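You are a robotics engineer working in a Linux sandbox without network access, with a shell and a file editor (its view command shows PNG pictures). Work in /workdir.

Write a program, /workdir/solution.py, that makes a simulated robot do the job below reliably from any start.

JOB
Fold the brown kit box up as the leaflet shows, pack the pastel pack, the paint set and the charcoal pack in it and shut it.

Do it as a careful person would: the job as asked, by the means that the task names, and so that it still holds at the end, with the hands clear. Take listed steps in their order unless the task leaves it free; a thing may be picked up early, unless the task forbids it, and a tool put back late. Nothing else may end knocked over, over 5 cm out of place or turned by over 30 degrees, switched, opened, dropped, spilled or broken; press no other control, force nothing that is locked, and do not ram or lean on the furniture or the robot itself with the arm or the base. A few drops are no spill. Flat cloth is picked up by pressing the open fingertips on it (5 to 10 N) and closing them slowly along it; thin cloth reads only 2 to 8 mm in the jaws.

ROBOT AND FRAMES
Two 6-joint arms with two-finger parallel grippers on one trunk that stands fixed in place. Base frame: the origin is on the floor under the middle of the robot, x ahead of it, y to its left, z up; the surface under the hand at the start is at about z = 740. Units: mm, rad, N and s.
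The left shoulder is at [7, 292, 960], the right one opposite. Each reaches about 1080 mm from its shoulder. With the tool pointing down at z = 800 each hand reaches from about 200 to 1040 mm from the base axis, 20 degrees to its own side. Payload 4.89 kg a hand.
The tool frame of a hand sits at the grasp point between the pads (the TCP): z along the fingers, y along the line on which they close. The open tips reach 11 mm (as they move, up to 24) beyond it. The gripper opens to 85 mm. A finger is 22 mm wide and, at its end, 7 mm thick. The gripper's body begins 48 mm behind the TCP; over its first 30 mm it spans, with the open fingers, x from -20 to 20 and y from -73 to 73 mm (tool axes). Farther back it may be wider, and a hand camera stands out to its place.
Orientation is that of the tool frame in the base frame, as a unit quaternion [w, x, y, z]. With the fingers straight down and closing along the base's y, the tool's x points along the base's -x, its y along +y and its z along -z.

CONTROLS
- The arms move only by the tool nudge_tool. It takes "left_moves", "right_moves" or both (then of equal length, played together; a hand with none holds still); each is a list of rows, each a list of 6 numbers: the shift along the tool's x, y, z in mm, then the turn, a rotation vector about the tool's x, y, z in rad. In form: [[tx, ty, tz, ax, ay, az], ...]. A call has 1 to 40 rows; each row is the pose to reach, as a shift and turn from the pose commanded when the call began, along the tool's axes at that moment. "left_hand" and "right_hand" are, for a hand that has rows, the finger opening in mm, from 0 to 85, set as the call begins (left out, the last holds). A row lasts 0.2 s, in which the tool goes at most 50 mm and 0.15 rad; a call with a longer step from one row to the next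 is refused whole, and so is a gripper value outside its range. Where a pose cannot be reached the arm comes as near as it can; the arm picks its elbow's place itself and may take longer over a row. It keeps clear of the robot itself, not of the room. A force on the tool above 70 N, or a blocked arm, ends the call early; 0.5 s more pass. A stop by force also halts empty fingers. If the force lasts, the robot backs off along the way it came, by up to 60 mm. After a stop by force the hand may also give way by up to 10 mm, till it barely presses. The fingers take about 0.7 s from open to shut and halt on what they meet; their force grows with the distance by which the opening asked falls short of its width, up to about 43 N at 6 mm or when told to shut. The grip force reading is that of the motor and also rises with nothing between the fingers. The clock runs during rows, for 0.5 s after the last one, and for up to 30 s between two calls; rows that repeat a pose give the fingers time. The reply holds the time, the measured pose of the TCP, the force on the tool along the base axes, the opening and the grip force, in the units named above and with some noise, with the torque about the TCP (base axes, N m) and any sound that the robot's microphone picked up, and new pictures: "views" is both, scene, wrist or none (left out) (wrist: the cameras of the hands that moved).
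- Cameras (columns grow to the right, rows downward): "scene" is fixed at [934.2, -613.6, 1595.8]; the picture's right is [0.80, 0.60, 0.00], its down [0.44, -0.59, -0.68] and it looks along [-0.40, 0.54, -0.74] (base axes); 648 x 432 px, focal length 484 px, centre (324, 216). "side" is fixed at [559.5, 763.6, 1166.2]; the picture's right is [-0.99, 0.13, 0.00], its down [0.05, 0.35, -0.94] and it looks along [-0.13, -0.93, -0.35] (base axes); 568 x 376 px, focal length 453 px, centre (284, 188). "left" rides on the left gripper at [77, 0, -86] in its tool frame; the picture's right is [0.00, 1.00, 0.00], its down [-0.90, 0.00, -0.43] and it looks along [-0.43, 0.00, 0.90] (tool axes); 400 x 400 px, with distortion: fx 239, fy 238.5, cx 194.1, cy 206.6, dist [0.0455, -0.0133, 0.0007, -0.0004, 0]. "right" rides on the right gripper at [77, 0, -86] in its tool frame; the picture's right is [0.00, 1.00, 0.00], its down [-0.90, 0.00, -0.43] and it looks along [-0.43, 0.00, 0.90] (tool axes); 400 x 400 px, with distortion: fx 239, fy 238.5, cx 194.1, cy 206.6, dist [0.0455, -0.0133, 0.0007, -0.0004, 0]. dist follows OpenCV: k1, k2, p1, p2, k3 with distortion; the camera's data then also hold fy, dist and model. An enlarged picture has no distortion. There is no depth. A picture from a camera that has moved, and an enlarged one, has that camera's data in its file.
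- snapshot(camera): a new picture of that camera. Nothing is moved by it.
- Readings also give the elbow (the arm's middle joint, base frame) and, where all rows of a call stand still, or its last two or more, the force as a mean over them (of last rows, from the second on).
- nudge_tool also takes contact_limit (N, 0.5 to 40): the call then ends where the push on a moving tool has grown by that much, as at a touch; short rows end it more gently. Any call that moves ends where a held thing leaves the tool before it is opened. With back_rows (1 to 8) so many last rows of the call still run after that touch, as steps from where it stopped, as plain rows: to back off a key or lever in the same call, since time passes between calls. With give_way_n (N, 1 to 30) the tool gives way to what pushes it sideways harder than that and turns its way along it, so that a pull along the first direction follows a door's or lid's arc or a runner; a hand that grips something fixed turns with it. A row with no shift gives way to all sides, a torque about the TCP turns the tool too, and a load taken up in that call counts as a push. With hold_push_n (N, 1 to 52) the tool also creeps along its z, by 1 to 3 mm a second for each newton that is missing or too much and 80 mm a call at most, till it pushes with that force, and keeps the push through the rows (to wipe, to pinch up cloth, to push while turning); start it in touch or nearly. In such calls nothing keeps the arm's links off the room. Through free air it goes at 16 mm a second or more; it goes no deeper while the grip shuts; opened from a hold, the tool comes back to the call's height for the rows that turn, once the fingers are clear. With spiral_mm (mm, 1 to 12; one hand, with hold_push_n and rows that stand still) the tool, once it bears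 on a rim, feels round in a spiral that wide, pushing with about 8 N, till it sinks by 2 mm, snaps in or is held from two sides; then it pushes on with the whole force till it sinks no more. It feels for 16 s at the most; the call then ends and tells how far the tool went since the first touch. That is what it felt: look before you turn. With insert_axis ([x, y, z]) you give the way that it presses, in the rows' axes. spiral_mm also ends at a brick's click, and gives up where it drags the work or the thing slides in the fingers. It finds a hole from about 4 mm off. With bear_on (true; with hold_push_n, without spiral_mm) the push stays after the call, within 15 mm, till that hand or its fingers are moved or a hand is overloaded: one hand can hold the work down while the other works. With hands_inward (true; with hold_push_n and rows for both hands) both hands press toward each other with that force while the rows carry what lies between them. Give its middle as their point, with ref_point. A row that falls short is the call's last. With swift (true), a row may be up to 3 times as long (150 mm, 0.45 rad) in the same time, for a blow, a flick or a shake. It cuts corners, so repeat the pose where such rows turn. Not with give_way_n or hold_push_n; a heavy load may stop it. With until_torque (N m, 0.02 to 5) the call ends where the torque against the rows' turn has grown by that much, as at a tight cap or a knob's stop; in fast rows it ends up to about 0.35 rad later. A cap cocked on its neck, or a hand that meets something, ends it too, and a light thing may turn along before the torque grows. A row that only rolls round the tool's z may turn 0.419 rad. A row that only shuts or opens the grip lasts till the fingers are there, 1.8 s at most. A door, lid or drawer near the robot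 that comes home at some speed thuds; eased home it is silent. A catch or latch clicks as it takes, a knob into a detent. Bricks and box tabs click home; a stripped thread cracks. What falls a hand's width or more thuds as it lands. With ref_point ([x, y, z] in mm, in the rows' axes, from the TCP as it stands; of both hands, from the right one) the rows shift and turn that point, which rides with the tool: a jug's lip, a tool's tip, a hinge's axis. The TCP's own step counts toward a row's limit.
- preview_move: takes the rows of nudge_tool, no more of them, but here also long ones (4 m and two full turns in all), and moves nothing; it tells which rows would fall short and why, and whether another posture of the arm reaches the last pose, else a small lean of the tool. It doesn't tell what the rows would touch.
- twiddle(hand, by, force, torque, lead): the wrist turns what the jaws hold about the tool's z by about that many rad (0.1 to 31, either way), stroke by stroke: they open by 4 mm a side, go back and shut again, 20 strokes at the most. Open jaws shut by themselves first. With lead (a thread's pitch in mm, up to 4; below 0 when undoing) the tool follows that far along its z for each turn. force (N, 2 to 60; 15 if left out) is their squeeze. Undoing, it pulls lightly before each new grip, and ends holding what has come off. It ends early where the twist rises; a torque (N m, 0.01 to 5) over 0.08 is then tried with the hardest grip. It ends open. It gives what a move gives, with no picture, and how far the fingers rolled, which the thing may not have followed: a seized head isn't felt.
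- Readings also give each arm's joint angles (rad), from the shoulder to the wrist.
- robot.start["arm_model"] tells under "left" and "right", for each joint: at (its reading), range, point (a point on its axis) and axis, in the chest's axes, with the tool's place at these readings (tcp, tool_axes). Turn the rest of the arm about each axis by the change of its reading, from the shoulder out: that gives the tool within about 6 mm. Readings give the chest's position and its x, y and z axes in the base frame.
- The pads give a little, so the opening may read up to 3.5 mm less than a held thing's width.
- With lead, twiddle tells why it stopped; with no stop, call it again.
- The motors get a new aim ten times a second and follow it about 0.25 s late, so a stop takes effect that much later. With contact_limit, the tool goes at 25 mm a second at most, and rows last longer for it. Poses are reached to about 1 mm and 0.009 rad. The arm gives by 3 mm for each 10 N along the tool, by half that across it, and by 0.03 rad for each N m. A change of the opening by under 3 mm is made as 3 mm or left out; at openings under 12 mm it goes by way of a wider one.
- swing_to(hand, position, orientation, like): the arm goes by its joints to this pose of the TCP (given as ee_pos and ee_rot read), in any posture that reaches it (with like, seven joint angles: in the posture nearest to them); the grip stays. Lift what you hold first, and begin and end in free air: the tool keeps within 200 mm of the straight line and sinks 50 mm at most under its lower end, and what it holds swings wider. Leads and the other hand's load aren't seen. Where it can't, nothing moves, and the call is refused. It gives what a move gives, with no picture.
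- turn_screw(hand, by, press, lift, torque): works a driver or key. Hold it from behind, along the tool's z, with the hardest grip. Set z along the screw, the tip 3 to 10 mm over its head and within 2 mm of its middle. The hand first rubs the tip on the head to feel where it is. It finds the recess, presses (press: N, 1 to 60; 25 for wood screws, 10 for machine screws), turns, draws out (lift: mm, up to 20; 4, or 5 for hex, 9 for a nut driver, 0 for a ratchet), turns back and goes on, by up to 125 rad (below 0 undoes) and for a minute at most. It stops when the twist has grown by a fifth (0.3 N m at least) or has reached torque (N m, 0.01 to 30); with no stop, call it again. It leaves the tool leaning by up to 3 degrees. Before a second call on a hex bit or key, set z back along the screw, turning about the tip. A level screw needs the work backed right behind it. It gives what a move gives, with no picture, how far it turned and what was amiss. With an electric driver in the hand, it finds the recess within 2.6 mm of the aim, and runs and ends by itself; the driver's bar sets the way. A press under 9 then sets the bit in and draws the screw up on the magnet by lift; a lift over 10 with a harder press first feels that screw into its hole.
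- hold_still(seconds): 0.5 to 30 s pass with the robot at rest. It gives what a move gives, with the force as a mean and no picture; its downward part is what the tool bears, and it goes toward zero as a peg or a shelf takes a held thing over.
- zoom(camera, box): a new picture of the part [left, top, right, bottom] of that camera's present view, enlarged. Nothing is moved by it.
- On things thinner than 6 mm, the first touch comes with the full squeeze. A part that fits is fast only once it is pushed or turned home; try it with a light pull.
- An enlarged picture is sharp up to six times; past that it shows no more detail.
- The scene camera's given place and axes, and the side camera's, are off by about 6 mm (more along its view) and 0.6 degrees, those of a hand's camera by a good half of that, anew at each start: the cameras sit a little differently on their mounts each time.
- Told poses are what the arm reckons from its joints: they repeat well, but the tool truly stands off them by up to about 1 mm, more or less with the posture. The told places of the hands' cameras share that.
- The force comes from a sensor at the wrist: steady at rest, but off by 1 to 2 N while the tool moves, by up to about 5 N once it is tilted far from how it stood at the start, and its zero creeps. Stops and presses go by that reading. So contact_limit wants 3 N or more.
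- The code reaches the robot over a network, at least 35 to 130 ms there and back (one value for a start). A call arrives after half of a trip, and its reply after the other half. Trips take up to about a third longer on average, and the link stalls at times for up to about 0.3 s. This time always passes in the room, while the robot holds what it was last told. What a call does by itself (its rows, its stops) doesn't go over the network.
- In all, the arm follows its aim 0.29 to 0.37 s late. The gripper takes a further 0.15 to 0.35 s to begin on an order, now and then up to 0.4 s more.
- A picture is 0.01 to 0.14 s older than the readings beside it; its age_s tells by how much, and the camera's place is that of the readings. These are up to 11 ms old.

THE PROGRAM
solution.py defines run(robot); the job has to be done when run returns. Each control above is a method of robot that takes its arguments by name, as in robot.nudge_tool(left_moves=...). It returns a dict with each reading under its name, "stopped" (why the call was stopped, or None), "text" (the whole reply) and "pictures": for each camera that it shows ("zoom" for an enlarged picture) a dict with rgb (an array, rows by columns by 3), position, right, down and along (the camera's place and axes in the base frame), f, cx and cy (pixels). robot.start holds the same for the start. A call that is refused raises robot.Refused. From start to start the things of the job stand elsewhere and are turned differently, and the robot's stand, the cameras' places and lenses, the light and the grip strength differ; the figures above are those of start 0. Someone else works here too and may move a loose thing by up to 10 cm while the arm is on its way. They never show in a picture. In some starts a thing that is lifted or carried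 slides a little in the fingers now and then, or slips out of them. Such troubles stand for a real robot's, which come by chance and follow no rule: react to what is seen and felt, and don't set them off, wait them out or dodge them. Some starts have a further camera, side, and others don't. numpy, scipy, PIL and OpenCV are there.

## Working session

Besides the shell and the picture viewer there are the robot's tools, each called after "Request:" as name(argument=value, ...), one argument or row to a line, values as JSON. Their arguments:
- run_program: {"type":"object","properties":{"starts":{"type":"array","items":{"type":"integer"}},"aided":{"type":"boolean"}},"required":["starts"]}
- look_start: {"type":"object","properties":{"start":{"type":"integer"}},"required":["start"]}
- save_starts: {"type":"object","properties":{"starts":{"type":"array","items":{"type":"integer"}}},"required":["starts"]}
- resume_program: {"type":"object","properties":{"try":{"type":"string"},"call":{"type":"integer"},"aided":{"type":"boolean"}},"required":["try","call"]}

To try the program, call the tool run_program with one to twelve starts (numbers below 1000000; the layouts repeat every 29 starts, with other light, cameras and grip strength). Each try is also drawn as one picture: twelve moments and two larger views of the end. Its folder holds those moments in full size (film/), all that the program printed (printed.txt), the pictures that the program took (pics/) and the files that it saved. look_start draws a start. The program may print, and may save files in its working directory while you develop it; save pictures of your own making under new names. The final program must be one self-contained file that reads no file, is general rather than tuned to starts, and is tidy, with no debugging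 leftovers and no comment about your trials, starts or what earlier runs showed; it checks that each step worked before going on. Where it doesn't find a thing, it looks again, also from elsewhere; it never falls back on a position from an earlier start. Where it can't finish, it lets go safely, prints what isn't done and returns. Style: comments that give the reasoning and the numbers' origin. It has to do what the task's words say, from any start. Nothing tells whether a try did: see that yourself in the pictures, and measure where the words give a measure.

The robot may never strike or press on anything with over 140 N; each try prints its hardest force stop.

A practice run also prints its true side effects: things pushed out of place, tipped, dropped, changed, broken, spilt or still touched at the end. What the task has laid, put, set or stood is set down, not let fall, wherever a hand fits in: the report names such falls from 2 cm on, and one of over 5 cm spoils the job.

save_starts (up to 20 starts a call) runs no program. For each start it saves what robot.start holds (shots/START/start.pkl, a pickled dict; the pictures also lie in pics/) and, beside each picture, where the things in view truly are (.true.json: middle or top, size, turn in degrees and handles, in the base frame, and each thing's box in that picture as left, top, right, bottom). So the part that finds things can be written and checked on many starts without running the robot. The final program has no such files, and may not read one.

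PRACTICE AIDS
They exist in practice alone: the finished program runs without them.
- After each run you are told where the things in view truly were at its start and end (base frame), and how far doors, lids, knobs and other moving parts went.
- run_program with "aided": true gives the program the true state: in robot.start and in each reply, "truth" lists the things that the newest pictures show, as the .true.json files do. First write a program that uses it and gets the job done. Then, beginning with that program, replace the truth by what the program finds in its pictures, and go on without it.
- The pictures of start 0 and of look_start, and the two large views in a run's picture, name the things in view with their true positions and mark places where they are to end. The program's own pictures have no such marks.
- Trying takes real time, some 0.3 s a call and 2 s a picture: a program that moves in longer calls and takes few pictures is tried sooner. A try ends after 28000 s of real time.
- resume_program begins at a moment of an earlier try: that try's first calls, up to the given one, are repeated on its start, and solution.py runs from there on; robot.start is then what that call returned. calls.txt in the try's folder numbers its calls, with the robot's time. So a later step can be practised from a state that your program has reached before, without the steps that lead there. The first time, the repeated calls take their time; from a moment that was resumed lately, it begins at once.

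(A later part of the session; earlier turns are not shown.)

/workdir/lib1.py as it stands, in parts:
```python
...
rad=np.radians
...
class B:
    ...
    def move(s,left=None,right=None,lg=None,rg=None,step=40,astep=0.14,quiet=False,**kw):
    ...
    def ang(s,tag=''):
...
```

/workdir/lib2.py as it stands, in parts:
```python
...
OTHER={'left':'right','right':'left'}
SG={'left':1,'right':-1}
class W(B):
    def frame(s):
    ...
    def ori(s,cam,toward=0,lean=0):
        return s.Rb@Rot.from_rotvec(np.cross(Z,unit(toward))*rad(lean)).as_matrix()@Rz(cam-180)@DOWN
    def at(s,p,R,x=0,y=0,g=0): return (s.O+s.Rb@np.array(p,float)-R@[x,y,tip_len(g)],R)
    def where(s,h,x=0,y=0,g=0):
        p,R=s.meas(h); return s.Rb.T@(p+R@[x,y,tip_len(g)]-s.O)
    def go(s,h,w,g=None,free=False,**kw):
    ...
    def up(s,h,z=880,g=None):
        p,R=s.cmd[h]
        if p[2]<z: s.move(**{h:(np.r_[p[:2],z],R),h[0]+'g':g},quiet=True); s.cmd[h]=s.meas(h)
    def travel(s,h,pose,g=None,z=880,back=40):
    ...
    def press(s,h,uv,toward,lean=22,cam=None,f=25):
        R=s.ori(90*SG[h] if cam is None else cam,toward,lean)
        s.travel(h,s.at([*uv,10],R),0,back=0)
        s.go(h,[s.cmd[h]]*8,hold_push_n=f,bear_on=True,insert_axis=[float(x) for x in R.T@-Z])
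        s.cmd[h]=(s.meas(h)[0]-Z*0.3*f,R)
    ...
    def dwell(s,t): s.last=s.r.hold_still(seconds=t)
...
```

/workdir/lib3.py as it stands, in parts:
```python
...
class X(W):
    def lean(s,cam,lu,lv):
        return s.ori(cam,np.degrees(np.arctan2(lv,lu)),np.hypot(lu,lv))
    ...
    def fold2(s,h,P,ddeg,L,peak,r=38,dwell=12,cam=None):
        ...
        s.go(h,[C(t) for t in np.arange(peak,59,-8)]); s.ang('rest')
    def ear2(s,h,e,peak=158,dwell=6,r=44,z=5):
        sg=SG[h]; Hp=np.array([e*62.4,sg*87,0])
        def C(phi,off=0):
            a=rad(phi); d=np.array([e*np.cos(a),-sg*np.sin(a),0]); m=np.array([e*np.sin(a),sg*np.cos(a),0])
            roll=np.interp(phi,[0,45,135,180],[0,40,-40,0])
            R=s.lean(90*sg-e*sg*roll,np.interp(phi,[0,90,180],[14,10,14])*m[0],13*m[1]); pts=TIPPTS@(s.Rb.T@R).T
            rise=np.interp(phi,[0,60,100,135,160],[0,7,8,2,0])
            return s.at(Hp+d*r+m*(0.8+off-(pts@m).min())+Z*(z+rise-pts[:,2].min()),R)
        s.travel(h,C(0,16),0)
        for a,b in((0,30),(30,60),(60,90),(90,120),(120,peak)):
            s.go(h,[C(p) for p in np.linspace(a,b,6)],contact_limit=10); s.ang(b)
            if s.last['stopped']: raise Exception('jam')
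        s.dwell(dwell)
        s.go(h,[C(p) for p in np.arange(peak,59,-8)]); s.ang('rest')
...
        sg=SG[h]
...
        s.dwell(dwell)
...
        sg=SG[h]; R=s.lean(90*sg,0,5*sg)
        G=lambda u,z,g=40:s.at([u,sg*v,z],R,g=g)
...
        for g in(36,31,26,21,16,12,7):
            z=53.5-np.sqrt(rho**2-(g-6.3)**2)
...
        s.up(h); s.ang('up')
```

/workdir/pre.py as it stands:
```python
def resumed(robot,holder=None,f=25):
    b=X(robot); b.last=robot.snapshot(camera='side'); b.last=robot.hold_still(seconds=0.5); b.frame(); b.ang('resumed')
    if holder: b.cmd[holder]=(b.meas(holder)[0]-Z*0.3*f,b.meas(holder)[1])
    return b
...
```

Request:
resume_program(
  try="020_start2",
  call=80,
  aided=true,
)

```text
start 2: the program crashed; ended at 294 s after 32 calls; force stops 1, the hardest at 70 N; side effects: kit box is still touched; kit box inner is still touched; picture: runs/023_start2/film.png
truly, at the start (base frame, mm): brown kit box middle [425.0, -108.0, 741.0], turned -73.0 degrees; pastel pack middle [359.0, 138.0, 749.0], turned -92.0 degrees; brown kit box inside top [426.0, -108.0, 742.0], turned -73.0 degrees; paint set middle [342.0, -332.0, 748.0], turned 124.0 degrees; charcoal pack middle [499.0, -355.0, 748.0], turned -172.0 degrees; brown kit box left lid wing middle [568.0, 44.0, 741.0], turned to 0.0 degrees (shut 90.0, open 0.0); brown kit box lid middle [595.0, -55.0, 741.0], turned to -0.0 degrees (shut 90.0, open 0.0); brown kit box left back ear middle [478.0, 26.0, 741.0], turned to 0.0 degrees (shut 90.0, open 0.0); brown kit box back wall middle [512.0, -81.0, 741.0], turned to -0.0 degrees (shut 90.0, open 0.0); brown kit box lid flap middle [675.0, -30.0, 741.0], turned to -0.0 degrees (shut 90.0, open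 0.0); brown kit box left side middle [391.0, 0.0, 741.0], turned to -0.0 degrees (shut 90.0, open 0.0); brown kit box right lid wing middle [629.0, -152.0, 741.0], turned to 0.0 degrees (shut 90.0, open 0.0); brown kit box right back ear middle [545.0, -188.0, 741.0], turned to 0.0 degrees (shut 90.0, open 0.0); brown kit box right side middle [458.0, -216.0, 741.0], turned to -0.0 degrees (shut 90.0, open 0.0); leaflet middle [860.0, -158.0, 873.0], turned -108.0 degrees; brown kit box left front ear middle [304.0, -28.0, 741.0], turned to -0.0 degrees (shut 90.0, open 0.0)
truly, at the end (base frame, mm): brown kit box middle [429.0, -108.0, 741.0], turned -73.0 degrees; pastel pack middle [359.0, 138.0, 749.0], turned -92.0 degrees; brown kit box inside top [430.0, -108.0, 742.0], turned -73.0 degrees; paint set middle [342.0, -332.0, 748.0], turned 124.0 degrees; charcoal pack middle [499.0, -355.0, 748.0], turned -172.0 degrees; brown kit box inner wall middle [307.0, -146.0, 767.0], turned to 79.1 degrees (shut 90.0, open 0.0); brown kit box back wall middle [516.0, -81.0, 741.0], turned to 0.0 degrees (shut 90.0, open 0.0); brown kit box right back ear middle [505.0, -149.0, 771.0], turned to 92.9 degrees (shut 90.0, open 0.0); brown kit box left back ear middle [467.0, -30.0, 772.0], turned to 94.8 degrees (shut 90.0, open 0.0); brown kit box wall top middle [314.0, -144.0, 741.0], turned to 0.6 degrees (shut 90.0, open 0.0); brown kit box front wall middle [341.0, -135.0, 741.0], turned to -0.0 degrees (shut 90.0, open 0.0); brown kit box right side middle [455.0, -194.0, 767.0], turned to 81.1 degrees (shut 90.0, open 0.0); brown kit box left side middle [402.0, -21.0, 767.0], turned to 78.4 degrees (shut 90.0, open 0.0); brown kit box right front ear middle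 [389.0, -184.0, 771.0], turned to 93.3 degrees (shut 90.0, open 0.0); brown kit box left front ear middle [353.0, -66.0, 773.0], turned to 94.5 degrees (shut 90.0, open 0.0); brown kit box lid middle [599.0, -55.0, 741.0], turned to -0.0 degrees (shut 90.0, open 0.0)
truly, parts that move: brown kit box left lid wing turns from 90 (shut) to 0 (open) degrees: 0 at the start, 0 to 0 on the way, 0 at the end; brown kit box lid turns from 90 (shut) to 0 (open) degrees: -0 at the start, -0 to -0 on the way, -0 at the end; brown kit box left back ear turns from 90 (shut) to 0 (open) degrees: 0 at the start, 0 to 94.8 on the way, 94.8 at the end; brown kit box back wall turns from 90 (shut) to 0 (open) degrees: -0 at the start, -0 to -0 on the way, 0 at the end; brown kit box lid flap turns from 90 (shut) to 0 (open) degrees: -0 at the start, -0 to -0 on the way, 0 at the end; brown kit box left side turns from 90 (shut) to 0 (open) degrees: -0 at the start, -0 to 78.4 on the way, 78.4 at the end; brown kit box right lid wing turns from 90 (shut) to 0 (open) degrees: 0 at the start, 0 to 0 on the way, 0 at the end; brown kit box right back ear turns from 90 (shut) to 0 (open) degrees: 0 at the start, 0 to 92.9 on the way, 92.9 at the end
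  resumed t217 L [-1.  2. 26.] R [-0.  0. -0.] lbear=95 lfear=94 lside=78 rbear=93 rfear=93 rside=81
  held t239 L [0. 0. 0.] R [-5. -2. 28.]
[25.3 -0.3  2.1]
  engage left z 0.2 gap -5.5 [(2.1, 2.6), (3.4, 2.6), (4.9, 3.8), (5.9, 3.0), (8.1, 3.5), (10.7, 3.9)]
  36 t263 L [-6. -1.  2.] R [-0.  0. 28.] brown kit box@[ 428. -108.  741.  -73.    0.] innewall=23
  75 t266 L [-2. -0.  1.] R [-0.  0. 28.] fwall=6 innewall=52
   !! left err 12.4 []
  down t270 L [-11.   5.  32.] R [ 1. -0. 28.] fwall=-0 innewall=92
    119 [-10.2   7.6  32.3] [-120.8   -1.1   14. ]
  15 t272 L [-9. -3.  2.] R [ 0.  0. 28.] innewall=85
  30 t274 L [-3. -2.  1.] R [ 0.  1. 28.] fwall=13 innewall=91
  45 t276 L [-4. -1.  2.] R [ 0.  0. 28.] fwall=27 innewall=93
  60 t277 L [-2. -0.  2.] R [ 0.  1. 28.] innewall=108
  90 t280 L [-1.  0.  1.] R [ 0.  1. 28.] fwall=13 innewall=130
   !! left err 0.0 ['stopped in row 11 (left hand): the force on the tool passed its limit at 70 N (the readings are from after the stop); the commanded pose is now the measured one']
Traceback (most recent call last):
  File "solution.py", line 268, in run
    b.front_up('left')
    ~~~~~~~~~~^^^^^^^^
  File "solution.py", line 246, in front_up
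    s.go(h,[C(t) for t in np.arange(90,44,-5)]+[TT(125,22)]); s.ang('rest')
    ~~~~^^^^^^^^^^^^^^^^^^^^^^^^^^^^^^^^^^^^^^^^^^^^^^^^^^^^
  File "solution.py", line 102, in go
    if 'passed its limit' in (r['stopped'] or ''): raise Exception(r['stopped'])
                                                   ^^^^^^^^^^^^^^^^^^^^^^^^^^^^^
Exception: stopped in row 11 (left hand): the force on the tool passed its limit at 70 N (the readings are from after the stop); the commanded pose is now the measured one
```

```bash
cd /workdir; python3 - <<'E'
s=open('lib3.py').read()
old=s[s.index("    def front_up"):]
new='''    def front_up(s,h,dwell=8):
        sg=SG[h]
        s.fold2(h,(-121.5,0),180,53,135,dwell=4,cam=0)
        R=s.ori(90*sg)
        G=lambda th,g=0:s.at([-64.7-57.3*np.cos(rad(th)),15*sg,20+57.3*np.sin(rad(th))],R)
        s.travel(h,G(0),55,back=50); s.ang('around')
        s.go(h,[G(0)]*4,0); s.ang(f"pinched {s.last[h+'_finger_gap']}")
        for a,b in((0,30),(30,60),(60,89)):
            s.go(h,[G(t) for t in np.linspace(a,b,6)]); s.ang(b)
        s.dwell(dwell)
        s.go(h,[G(t) for t in np.arange(89,59,-6)]); s.go(h,[s.cmd[h]]*3,40); s.ang('rest')
        s.up(h,900); s.ang('rest')
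    def roll_in(s,h,v=45,rho=33):
        sg=SG[h]; R=s.lean(90*sg,0,5*sg)
        G=lambda u,z,g=40:s.at([u,sg*v,z],R,g=g)
        s.travel(h,G(-165,62),40,z=900)
        s.go(h,[G(-135,62),G(-118,67),G(-100,68)],step=5); s.ang('upright')
        s.go(h,[G(-80,62),G(-54,58)],step=5); s.ang('level')
        s.go(h,[G(-52,46)],step=3); s.ang('down')
        s.go(h,[G(-38,46)],step=2,contact_limit=3); u0=s.where(h,g=40)[0]-20; s.ang(f'caught {u0:.1f}')
        for g in(36,31,26,21,16,12,7):
            z=53.5-np.sqrt(rho**2-(g-6.3)**2)
            s.go(h,[G(u0+g/2,z,g)]*3,g,step=4); s.ang(f"g{g} {s.last[h+'_finger_gap']} {s.last[h+'_grip_force']} {s.last.get('sound','')}")
        s.go(h,[G(u0+3.2,z,20)]*3,20); s.ang('open')
        s.up(h); s.ang('up')
'''
open('lib3.py','w').write(s.replace(old,new))
s=open('pre.py').read()
s+='''def lookall(b):
    b.up('left'); b.up('right')
    b.move(left=b.at([60,170,260],b.lean(90,0,10)),right=b.at([-20,-170,260],b.lean(-90,0,-10)),views='both',quiet=True); b.frame(); b.ang('look')
'''
open('pre.py','w').write(s)
E
cat lib1.py lib2.py lib3.py pre.py > solution.py; cat >> solution.py <<'E'
def run(robot):
    b=resumed(robot,'left'); lookall(b)
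    b.press('right',(25,0),0,lean=25,f=28)
    b.front_up('left')
    print('t',b.last['time'])
    b.roll_in('left')
    lookall(b)
E
```

```text
(no output)
```

Request:
resume_program(
  try="020_start2",
  call=80,
  aided=true,
)

```text
start 2: the program ran to its end; ended at 354 s after 68 calls; force stops 0; side effects: none; picture: runs/024_start2/film.png
truly, at the start (base frame, mm): brown kit box middle [425.0, -108.0, 741.0], turned -73.0 degrees; pastel pack middle [359.0, 138.0, 749.0], turned -92.0 degrees; brown kit box inside top [426.0, -108.0, 742.0], turned -73.0 degrees; paint set middle [342.0, -332.0, 748.0], turned 124.0 degrees; charcoal pack middle [499.0, -355.0, 748.0], turned -172.0 degrees; brown kit box left lid wing middle [568.0, 44.0, 741.0], turned to 0.0 degrees (shut 90.0, open 0.0); brown kit box lid middle [595.0, -55.0, 741.0], turned to -0.0 degrees (shut 90.0, open 0.0); brown kit box left back ear middle [478.0, 26.0, 741.0], turned to 0.0 degrees (shut 90.0, open 0.0); brown kit box back wall middle [512.0, -81.0, 741.0], turned to -0.0 degrees (shut 90.0, open 0.0); brown kit box lid flap middle [675.0, -30.0, 741.0], turned to -0.0 degrees (shut 90.0, open 0.0); brown kit box left side middle [391.0, 0.0, 741.0], turned to -0.0 degrees (shut 90.0, open 0.0); brown kit box right lid wing middle [629.0, -152.0, 741.0], turned to 0.0 degrees (shut 90.0, open 0.0); brown kit box right back ear middle [545.0, -188.0, 741.0], turned to 0.0 degrees (shut 90.0, open 0.0); brown kit box right side middle [458.0, -216.0, 741.0], turned to -0.0 degrees (shut 90.0, open 0.0); leaflet middle [860.0, -158.0, 873.0], turned -108.0 degrees; brown kit box left front ear middle [304.0, -28.0, 741.0], turned to -0.0 degrees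 (shut 90.0, open 0.0)
truly, at the end (base frame, mm): brown kit box middle [428.0, -108.0, 741.0], turned -73.0 degrees; pastel pack middle [359.0, 138.0, 749.0], turned -92.0 degrees; brown kit box inside top [429.0, -108.0, 742.0], turned -73.0 degrees; paint set middle [342.0, -332.0, 748.0], turned 124.0 degrees; charcoal pack middle [499.0, -355.0, 748.0], turned -172.0 degrees; brown kit box right side middle [453.0, -193.0, 768.0], turned to 85.7 degrees (shut 90.0, open 0.0); brown kit box left side middle [402.0, -24.0, 767.0], turned to 84.6 degrees (shut 90.0, open 0.0); brown kit box left back ear middle [467.0, -33.0, 770.0], turned to 94.8 degrees (shut 90.0, open 0.0); brown kit box right front ear middle [385.0, -183.0, 769.0], turned to 89.5 degrees (shut 90.0, open 0.0); brown kit box inner wall middle [339.0, -136.0, 812.0], turned to 50.9 degrees (shut 90.0, open 0.0); brown kit box right back ear middle [503.0, -148.0, 769.0], turned to 92.8 degrees (shut 90.0, open 0.0); brown kit box left front ear middle [350.0, -70.0, 770.0], turned to 89.6 degrees (shut 90.0, open 0.0); brown kit box wall top middle [334.0, -137.0, 785.0], turned to 1.5 degrees (shut 90.0, open 0.0); brown kit box left lid wing middle [572.0, 43.0, 741.0], turned to 0.0 degrees (shut 90.0, open 0.0); brown kit box front wall middle [350.0, -132.0, 762.0], turned to 52.8 degrees (shut 90.0, open 0.0); brown kit box back wall middle [515.0, -82.0, 741.0], turned to -0.0 degrees (shut 90.0, open 0.0)
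truly, parts that move: brown kit box left lid wing turns from 90 (shut) to 0 (open) degrees: 0 at the start, 0 to 0 on the way, 0 at the end; brown kit box lid turns from 90 (shut) to 0 (open) degrees: -0 at the start, -0 to -0 on the way, -0 at the end; brown kit box left back ear turns from 90 (shut) to 0 (open) degrees: 0 at the start, 0 to 94.8 on the way, 94.8 at the end; brown kit box back wall turns from 90 (shut) to 0 (open) degrees: -0 at the start, -0 to -0 on the way, -0 at the end; brown kit box lid flap turns from 90 (shut) to 0 (open) degrees: -0 at the start, -0 to -0 on the way, 0 at the end; brown kit box left side turns from 90 (shut) to 0 (open) degrees: -0 at the start, -0 to 85.9 on the way, 84.6 at the end; brown kit box right lid wing turns from 90 (shut) to 0 (open) degrees: 0 at the start, 0 to 0 on the way, 0 at the end; brown kit box right back ear turns from 90 (shut) to 0 (open) degrees: 0 at the start, 0 to 92.9 on the way, 92.8 at the end
  resumed t217 L [-1.  2. 25.] R [-0.  0. -0.] lbear=95 lfear=94 lside=78 rbear=93 rfear=93 rside=81
  look t222 L [1. 1. 0.] R [ 0. -0. -0.]
   !! left err 4.1 []
  engage left z 0.0 gap -6.3 [(2.0, 2.2), (3.2, 2.4), (5.3, 3.2), (6.3, 2.8), (8.7, 3.0), (8.8, 2.9), (11.0, 3.5)]
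  36 t252 L [-0.  0.  0.] R [-1.  0. 29.] brown kit box@[ 428. -108.  741.  -73.    0.]
  engage left z -0.0 gap -6.3 [(1.8, 2.3), (1.6, 2.3), (2.0, 2.7), (4.2, 3.2), (5.9, 2.7), (8.3, 3.1), (10.4, 3.4)]
  36 t274 L [-7. -2.  3.] R [ 1.  1. 28.] innewall=23 walltop=15
  peak t280 L [-2. -1.  1.] R [ 1.  1. 28.] fwall=5 innewall=123 walltop=11
  rest t287 L [0. 1. 0.] R [ 1.  1. 29.] fwall=1 innewall=71 walltop=1
  around t293 L [0. 1. 0.] R [ 1.  1. 28.]
  pinched 2.0 t295 L [5. 2. 0.] R [ 0.  0. 29.] innewall=86
  30 t297 L [ 5.  1. -5.] R [-0.  0. 29.] fwall=29 innewall=59
  60 t299 L [ 0.  1. -4.] R [-1.  1. 29.] fwall=58 innewall=34 walltop=-2
  89 t301 L [-1. -0. -1.] R [-0.  1. 29.] fwall=86 innewall=7
  rest t314 L [1. 0. 1.] R [-0.  1. 29.] fwall=50 innewall=31
  rest t315 L [-0.  0.  0.] R [-0. -0. 29.] fwall=48
t 314.7
  upright t322 L [-1.  1.  1.] R [-0.  1. 29.] fwall=71 innewall=51 walltop=2
  level t325 L [-2.  0.  2.] R [-0.  0. 29.] fwall=93 innewall=73 lfear=105 rfear=108 walltop=7
  down t328 L [ 2. -2.  5.] R [-1.  1. 29.] fwall=85 innewall=82 lfear=95 lside=80 rfear=93
  caught -64.6 t329 L [-1.  1.  4.] R [ 0.  1. 29.] fwall=92 lfear=104 lside=82 rfear=99
  g36 39.2 3.9  t332 L [-2. -1.  8.] R [ 0.  1. 28.] innewall=85 rfear=104 walltop=5
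   !! left err 4.8 []
  g31 35.2 5.4  t333 L [-2. -1. 10.] R [ 0.  1. 29.] fwall=94 lfear=118 rfear=118
   !! left err 5.6 []
  g26 34.0 20.2  t336 L [-2. -2. 12.] R [-0.  0. 28.] lfear=115 rfear=115
   !! left err 8.3 []
  g21 34.0 19.7  t337 L [ 1.  2. 18.] R [-0.  0. 28.] fwall=92 lfear=113 rfear=113
   !! left err 9.3 []
  g16 34.8 18.8  t338 L [ 2. -0. 20.] R [ 0.  1. 28.] fwall=89 innewall=87 lfear=109 rfear=109 rside=82 walltop=7
   !! left err 10.4 []
  g12 34.8 18.2  t340 L [ 2.  2. 22.] R [ 0.  1. 28.] lfear=108 rfear=107
   !! left err 10.6 []
  g7 35.2 18.0  t341 L [ 4.  4. 23.] R [ 0.  0. 28.] fwall=86 innewall=90 lfear=105 rfear=105
   !! left err 4.5 []
  open t348 L [-1. -2. 10.] R [ 0.  1. 28.] fwall=82 innewall=104 lfear=90 lside=86 rfear=89 rside=86
  up t349 L [-0.  0. -0.] R [-1.  1. 29.] fwall=53 innewall=51 walltop=2
  look t354 L [-0.  0.  0.] R [-0.  0.  0.]
```

```bash
cd /workdir; python3 - <<'E'
s=open('lib3.py').read()
old=s[s.index("    def front_up"):]
new='''    def square_side(s,h):
        sg=SG[h]; R=s.lean(90*sg,0,8*sg); P=lambda v:s.at([0,sg*v,32],R,x=-11)
        s.travel(h,P(104),0); s.go(h,P(85.5),step=4,contact_limit=4); s.ang('squared'); s.dwell(5); s.go(h,P(100),step=5); s.ang('rest')
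    def front_up(s,h,dwell=10,peak=178):
        s.fold2(h,(-121.5,0),180,53,peak,dwell=4,cam=0)
        R=s.ori(0,0,1); TT=lambda a,z:s.at([-a,0,z],R,x=11)
        s.travel(h,TT(140,1.5),0,z=840)
        s.go(h,TT(110,1.5),step=2,contact_limit=6); a0=-s.where(h,x=11)[0]; s.ang(f'root {a0:.1f}')
        L=a0-64.7
        def C(th):
            a=rad(th); p=np.interp(th,[0,40,60],[2.5,2.5,-0.8])
            return TT(64.7+L*np.cos(a)-p,1.5+L*np.sin(a)-np.interp(th,[0,45,90],[0,0,20]))
        for a,b in((0,15),(15,30),(30,45),(45,60),(60,75),(75,87)):
            s.go(h,[C(t) for t in np.arange(a,b+1,3)]); s.ang(b)
        s.dwell(dwell)
        s.go(h,[C(t) for t in np.arange(87,39,-5)]+[TT(125,28)]); s.ang('rest')
    def roll_in(s,h,v=50,rho=33):
        sg=SG[h]
        def G(u,z,g,lean):
            R=s.lean(90*sg,-lean,5*sg); y=g/2*np.sign((s.Rb.T@R)[0,1])
            return s.at([u,sg*v,z],R,y=-y,g=g)
        s.travel(h,G(-118,32,64,12),64,z=900); s.ang('around')
        s.go(h,[G(-100,36,64,12),G(-85,42,64,15),G(-68,45,64,18)],step=4,contact_limit=8); s.ang('upright')
        s.go(h,[G(-68,45,g,18) for g in(64,40,40,40)],40,step=15); s.ang('over')
        s.go(h,[G(-67,42,40,0)],astep=0.04,contact_limit=12); s.ang('down'); u0=-67
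        for g in(36,31,26,21,16,12,7):
            z=53.5-np.sqrt(rho**2-(g-6.3)**2); u0=np.interp(g,[12,30],[-65.5,-67])
            s.go(h,[G(u0,z,g,0)]*3,g,step=4); s.ang(f"g{g} {s.last[h+'_finger_gap']} {s.last[h+'_grip_force']} {s.last.get('sound','')}")
        s.go(h,[s.cmd[h]]*3,20); s.ang('open')
        s.up(h); s.ang('up')
'''
s=s.replace(old,new).replace("peak=158,dwell=6","peak=146,dwell=6")
open('lib3.py','w').write(s)
E
cat lib1.py lib2.py lib3.py pre.py > solution.py; cat >> solution.py <<'E'
def run(robot):
    b=X(robot); b.frame(); lookall(b)
    for h in H:
        sg=SG[h]; o=OTHER[h]
        b.press(o,(0,-35*sg),-90*sg)
        b.fold2(h,(0,86*sg),90*sg,53.3,144,dwell=20)
        for e in (-1,1): b.ear2(h,e)
        b.square_side(h)
        lookall(b)
    print('t',b.last['time'])
    b.press('right',(25,0),0,lean=25,f=28)
    b.front_up('left')
    print('t',b.last['time']); b.frame()
    b.roll_in('left')
    lookall(b)
E
```

```text
(no output)
```

Request:
run_program(
  starts=[2],
  aided=true,
)

```text
start 2: the program ran to its end; ended at 395 s after 162 calls; force stops 0; side effects: none; picture: runs/025_start2/film.png
truly, at the start (base frame, mm): brown kit box middle [425.0, -108.0, 741.0], turned -73.0 degrees; pastel pack middle [359.0, 138.0, 749.0], turned -92.0 degrees; brown kit box inside top [426.0, -108.0, 742.0], turned -73.0 degrees; paint set middle [342.0, -332.0, 748.0], turned 124.0 degrees; charcoal pack middle [499.0, -355.0, 748.0], turned -172.0 degrees; brown kit box left lid wing middle [568.0, 44.0, 741.0], turned to 0.0 degrees (shut 90.0, open 0.0); brown kit box lid middle [595.0, -55.0, 741.0], turned to -0.0 degrees (shut 90.0, open 0.0); brown kit box left back ear middle [478.0, 26.0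, 741.0], turned to 0.0 degrees (shut 90.0, open 0.0); brown kit box back wall middle [512.0, -81.0, 741.0], turned to -0.0 degrees (shut 90.0, open 0.0); brown kit box lid flap middle [675.0, -30.0, 741.0], turned to -0.0 degrees (shut 90.0, open 0.0); brown kit box left side middle [391.0, 0.0, 741.0], turned to -0.0 degrees (shut 90.0, open 0.0); brown kit box right lid wing middle [629.0, -152.0, 741.0], turned to 0.0 degrees (shut 90.0, open 0.0); brown kit box right back ear middle [545.0, -188.0, 741.0], turned to 0.0 degrees (shut 90.0, open 0.0); brown kit box right side middle [458.0, -216.0, 741.0], turned to -0.0 degrees (shut 90.0, open 0.0); leaflet middle [860.0, -158.0, 873.0], turned -108.0 degrees; brown kit box left front ear middle [304.0, -28.0, 741.0], turned to -0.0 degrees (shut 90.0, open 0.0)
truly, at the end (base frame, mm): brown kit box middle [428.0, -109.0, 741.0], turned -73.0 degrees; pastel pack middle [359.0, 138.0, 749.0], turned -92.0 degrees; brown kit box inside top [429.0, -108.0, 742.0], turned -73.0 degrees; paint set middle [342.0, -332.0, 748.0], turned 124.0 degrees; charcoal pack middle [499.0, -355.0, 748.0], turned -172.0 degrees; brown kit box right side middle [454.0, -193.0, 768.0], turned to 86.3 degrees (shut 90.0, open 0.0); brown kit box left side middle [402.0, -25.0, 768.0], turned to 85.5 degrees (shut 90.0, open 0.0); brown kit box left back ear middle [471.0, -33.0, 769.0], turned to 87.0 degrees (shut 90.0, open 0.0); brown kit box right front ear middle [384.0, -184.0, 769.0], turned to 85.6 degrees (shut 90.0, open 0.0); brown kit box inner wall middle [354.0, -132.0, 799.0], turned to 92.3 degrees (shut 90.0, open 0.0); brown kit box right back ear middle [507.0, -147.0, 769.0], turned to 85.6 degrees (shut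 90.0, open 0.0); brown kit box left front ear middle [349.0, -71.0, 769.0], turned to 85.7 degrees (shut 90.0, open 0.0); brown kit box left lid wing middle [572.0, 43.0, 741.0], turned to 0.0 degrees (shut 90.0, open 0.0); brown kit box front wall middle [350.0, -133.0, 762.0], turned to 50.5 degrees (shut 90.0, open 0.0); brown kit box back wall middle [515.0, -82.0, 741.0], turned to -0.0 degrees (shut 90.0, open 0.0); brown kit box lid middle [599.0, -56.0, 741.0], turned to 0.0 degrees (shut 90.0, open 0.0)
truly, parts that move: brown kit box left lid wing turns from 90 (shut) to 0 (open) degrees: 0 at the start, 0 to 0 on the way, 0 at the end; brown kit box lid turns from 90 (shut) to 0 (open) degrees: -0 at the start, -0 to -0 on the way, 0 at the end; brown kit box left back ear turns from 90 (shut) to 0 (open) degrees: 0 at the start, -8.9 to 148.1 on the way, 87 at the end; brown kit box back wall turns from 90 (shut) to 0 (open) degrees: -0 at the start, -0 to -0 on the way, -0 at the end; brown kit box lid flap turns from 90 (shut) to 0 (open) degrees: -0 at the start, -0 to -0 on the way, -0 at the end; brown kit box left side turns from 90 (shut) to 0 (open) degrees: -0 at the start, -0 to 142 on the way, 85.5 at the end; brown kit box right lid wing turns from 90 (shut) to 0 (open) degrees: 0 at the start, 0 to 0 on the way, 0 at the end; brown kit box right back ear turns from 90 (shut) to 0 (open) degrees: 0 at the start, -11.3 to 146.2 on the way, 85.6 at the end
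.1), (5.2, 2.6), (5.1, 2.5), (7.6, 2.9), (7.7, 2.9), (9.9, 3.3)]
  36 t315 L [-6. -1.  3.] R [-1.  1. 28.] innewall=22 walltop=16
  peak t322 L [-2.  1.  3.] R [-1.  1. 29.] brown kit box@[ 429. -108.  741.  -73.    0.] innewall=156 walltop=21
  rest t330 L [0. 0. 0.] R [-1.  0. 28.] innewall=91 walltop=9
  root 120.4 t337 L [-0.  0.  0.] R [-1.  1. 29.] innewall=94
  15 t339 L [-6. -2.  0.] R [-1.  1. 29.] fwall=14 innewall=92
  30 t341 L [-6. -1.  2.] R [ 0.  1. 28.] fwall=28
  45 t343 L [-4. -0.  1.] R [ 0.  1. 28.] fwall=43
   !! left err 4.3 []
  60 t345 L [-9.  0.  9.] R [ 0.  0. 28.] fwall=52
   !! left err 12.3 []
  75 t347 L [-15.   4.  28.] R [ 1.  1. 28.] fwall=66 walltop=13
   !! left err 18.9 []
  87 t349 L [-11.  10.  45.] R [ 1.  0. 27.] fwall=82 lfear=88 rfear=89
  rest t362 L [0. 1. 0.] R [ 1.  1. 29.] fwall=41 lfear=86 rfear=86 walltop=9
t 362.1
  around t368 L [0. 1. 1.] R [ 1.  1. 29.]
  upright t372 L [-1.  0.  1.] R [ 1.  0. 28.] fwall=86 lfear=89 rfear=89 rside=85
   !! left err 0.0 ['stopped in row 4 (left hand): the held thing left the tool; the commanded pose is now the measured one']
  over t374 L [1. 0. 3.] R [ 1.  1. 29.] fwall=88 innewall=85 lfear=117 lside=82 rfear=117 rside=82
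   !! left err 4.8 ["stopped in row 6 (left hand): the force on the tool changed by as much as was asked; the commanded pose now lies on the row's line, as far along as the tool got"]
  down t376 L [0. 0. 2.] R [ 2.  1. 28.] fwall=92 innewall=87 lfear=122 lside=85 rfear=106 rside=85
   !! left err 16.9 []
  g36 37.6 10.0  t377 L [ 1.  7. 33.] R [ 2.  0. 28.] lfear=124 lside=86 rfear=116
   !! left err 23.2 []
  g31 35.6 21.9  t379 L [ 2. 11. 48.] R [ 2.  0. 28.] innewall=89
   !! left err 27.1 []
  g26 34.4 32.7  t381 L [ 4. 13. 56.] R [ 2. -0. 28.] innewall=94 lfear=122 lside=88 rfear=115 rside=87 walltop=6
   !! left err 28.9 []
  g21 34.0 32.1  t382 L [ 6. 13. 58.] R [ 2. -0. 28.] innewall=98 lfear=114
   !! left err 26.6 []
  g16 29.6 35.7  t384 L [ 8. 13. 53.] R [ 2. -0. 28.] innewall=107 lfear=109 lside=91 rfear=110 rside=92 walltop=4
   !! left err 27.9 []
  g12 29.2 34.3  t386 L [10. 13. 53.] R [ 2. -0. 28.] innewall=109
   !! left err 28.8 []
  g7 29.2 34.2  t387 L [15. 16. 53.] R [ 1. -1. 28.] walltop=2
   !! left err 28.5 []
  open t388 L [16. 16. 51.] R [ 1. -1. 28.] innewall=111 rfear=109
  up t389 L [ 0.  1. -0.] R [-0.  0. 29.] fwall=51 innewall=92 lfear=86 lside=86 rfear=86 rside=86 walltop=7
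  look t395 L [-0.  1.  0.] R [-1.  0.  1.]
```

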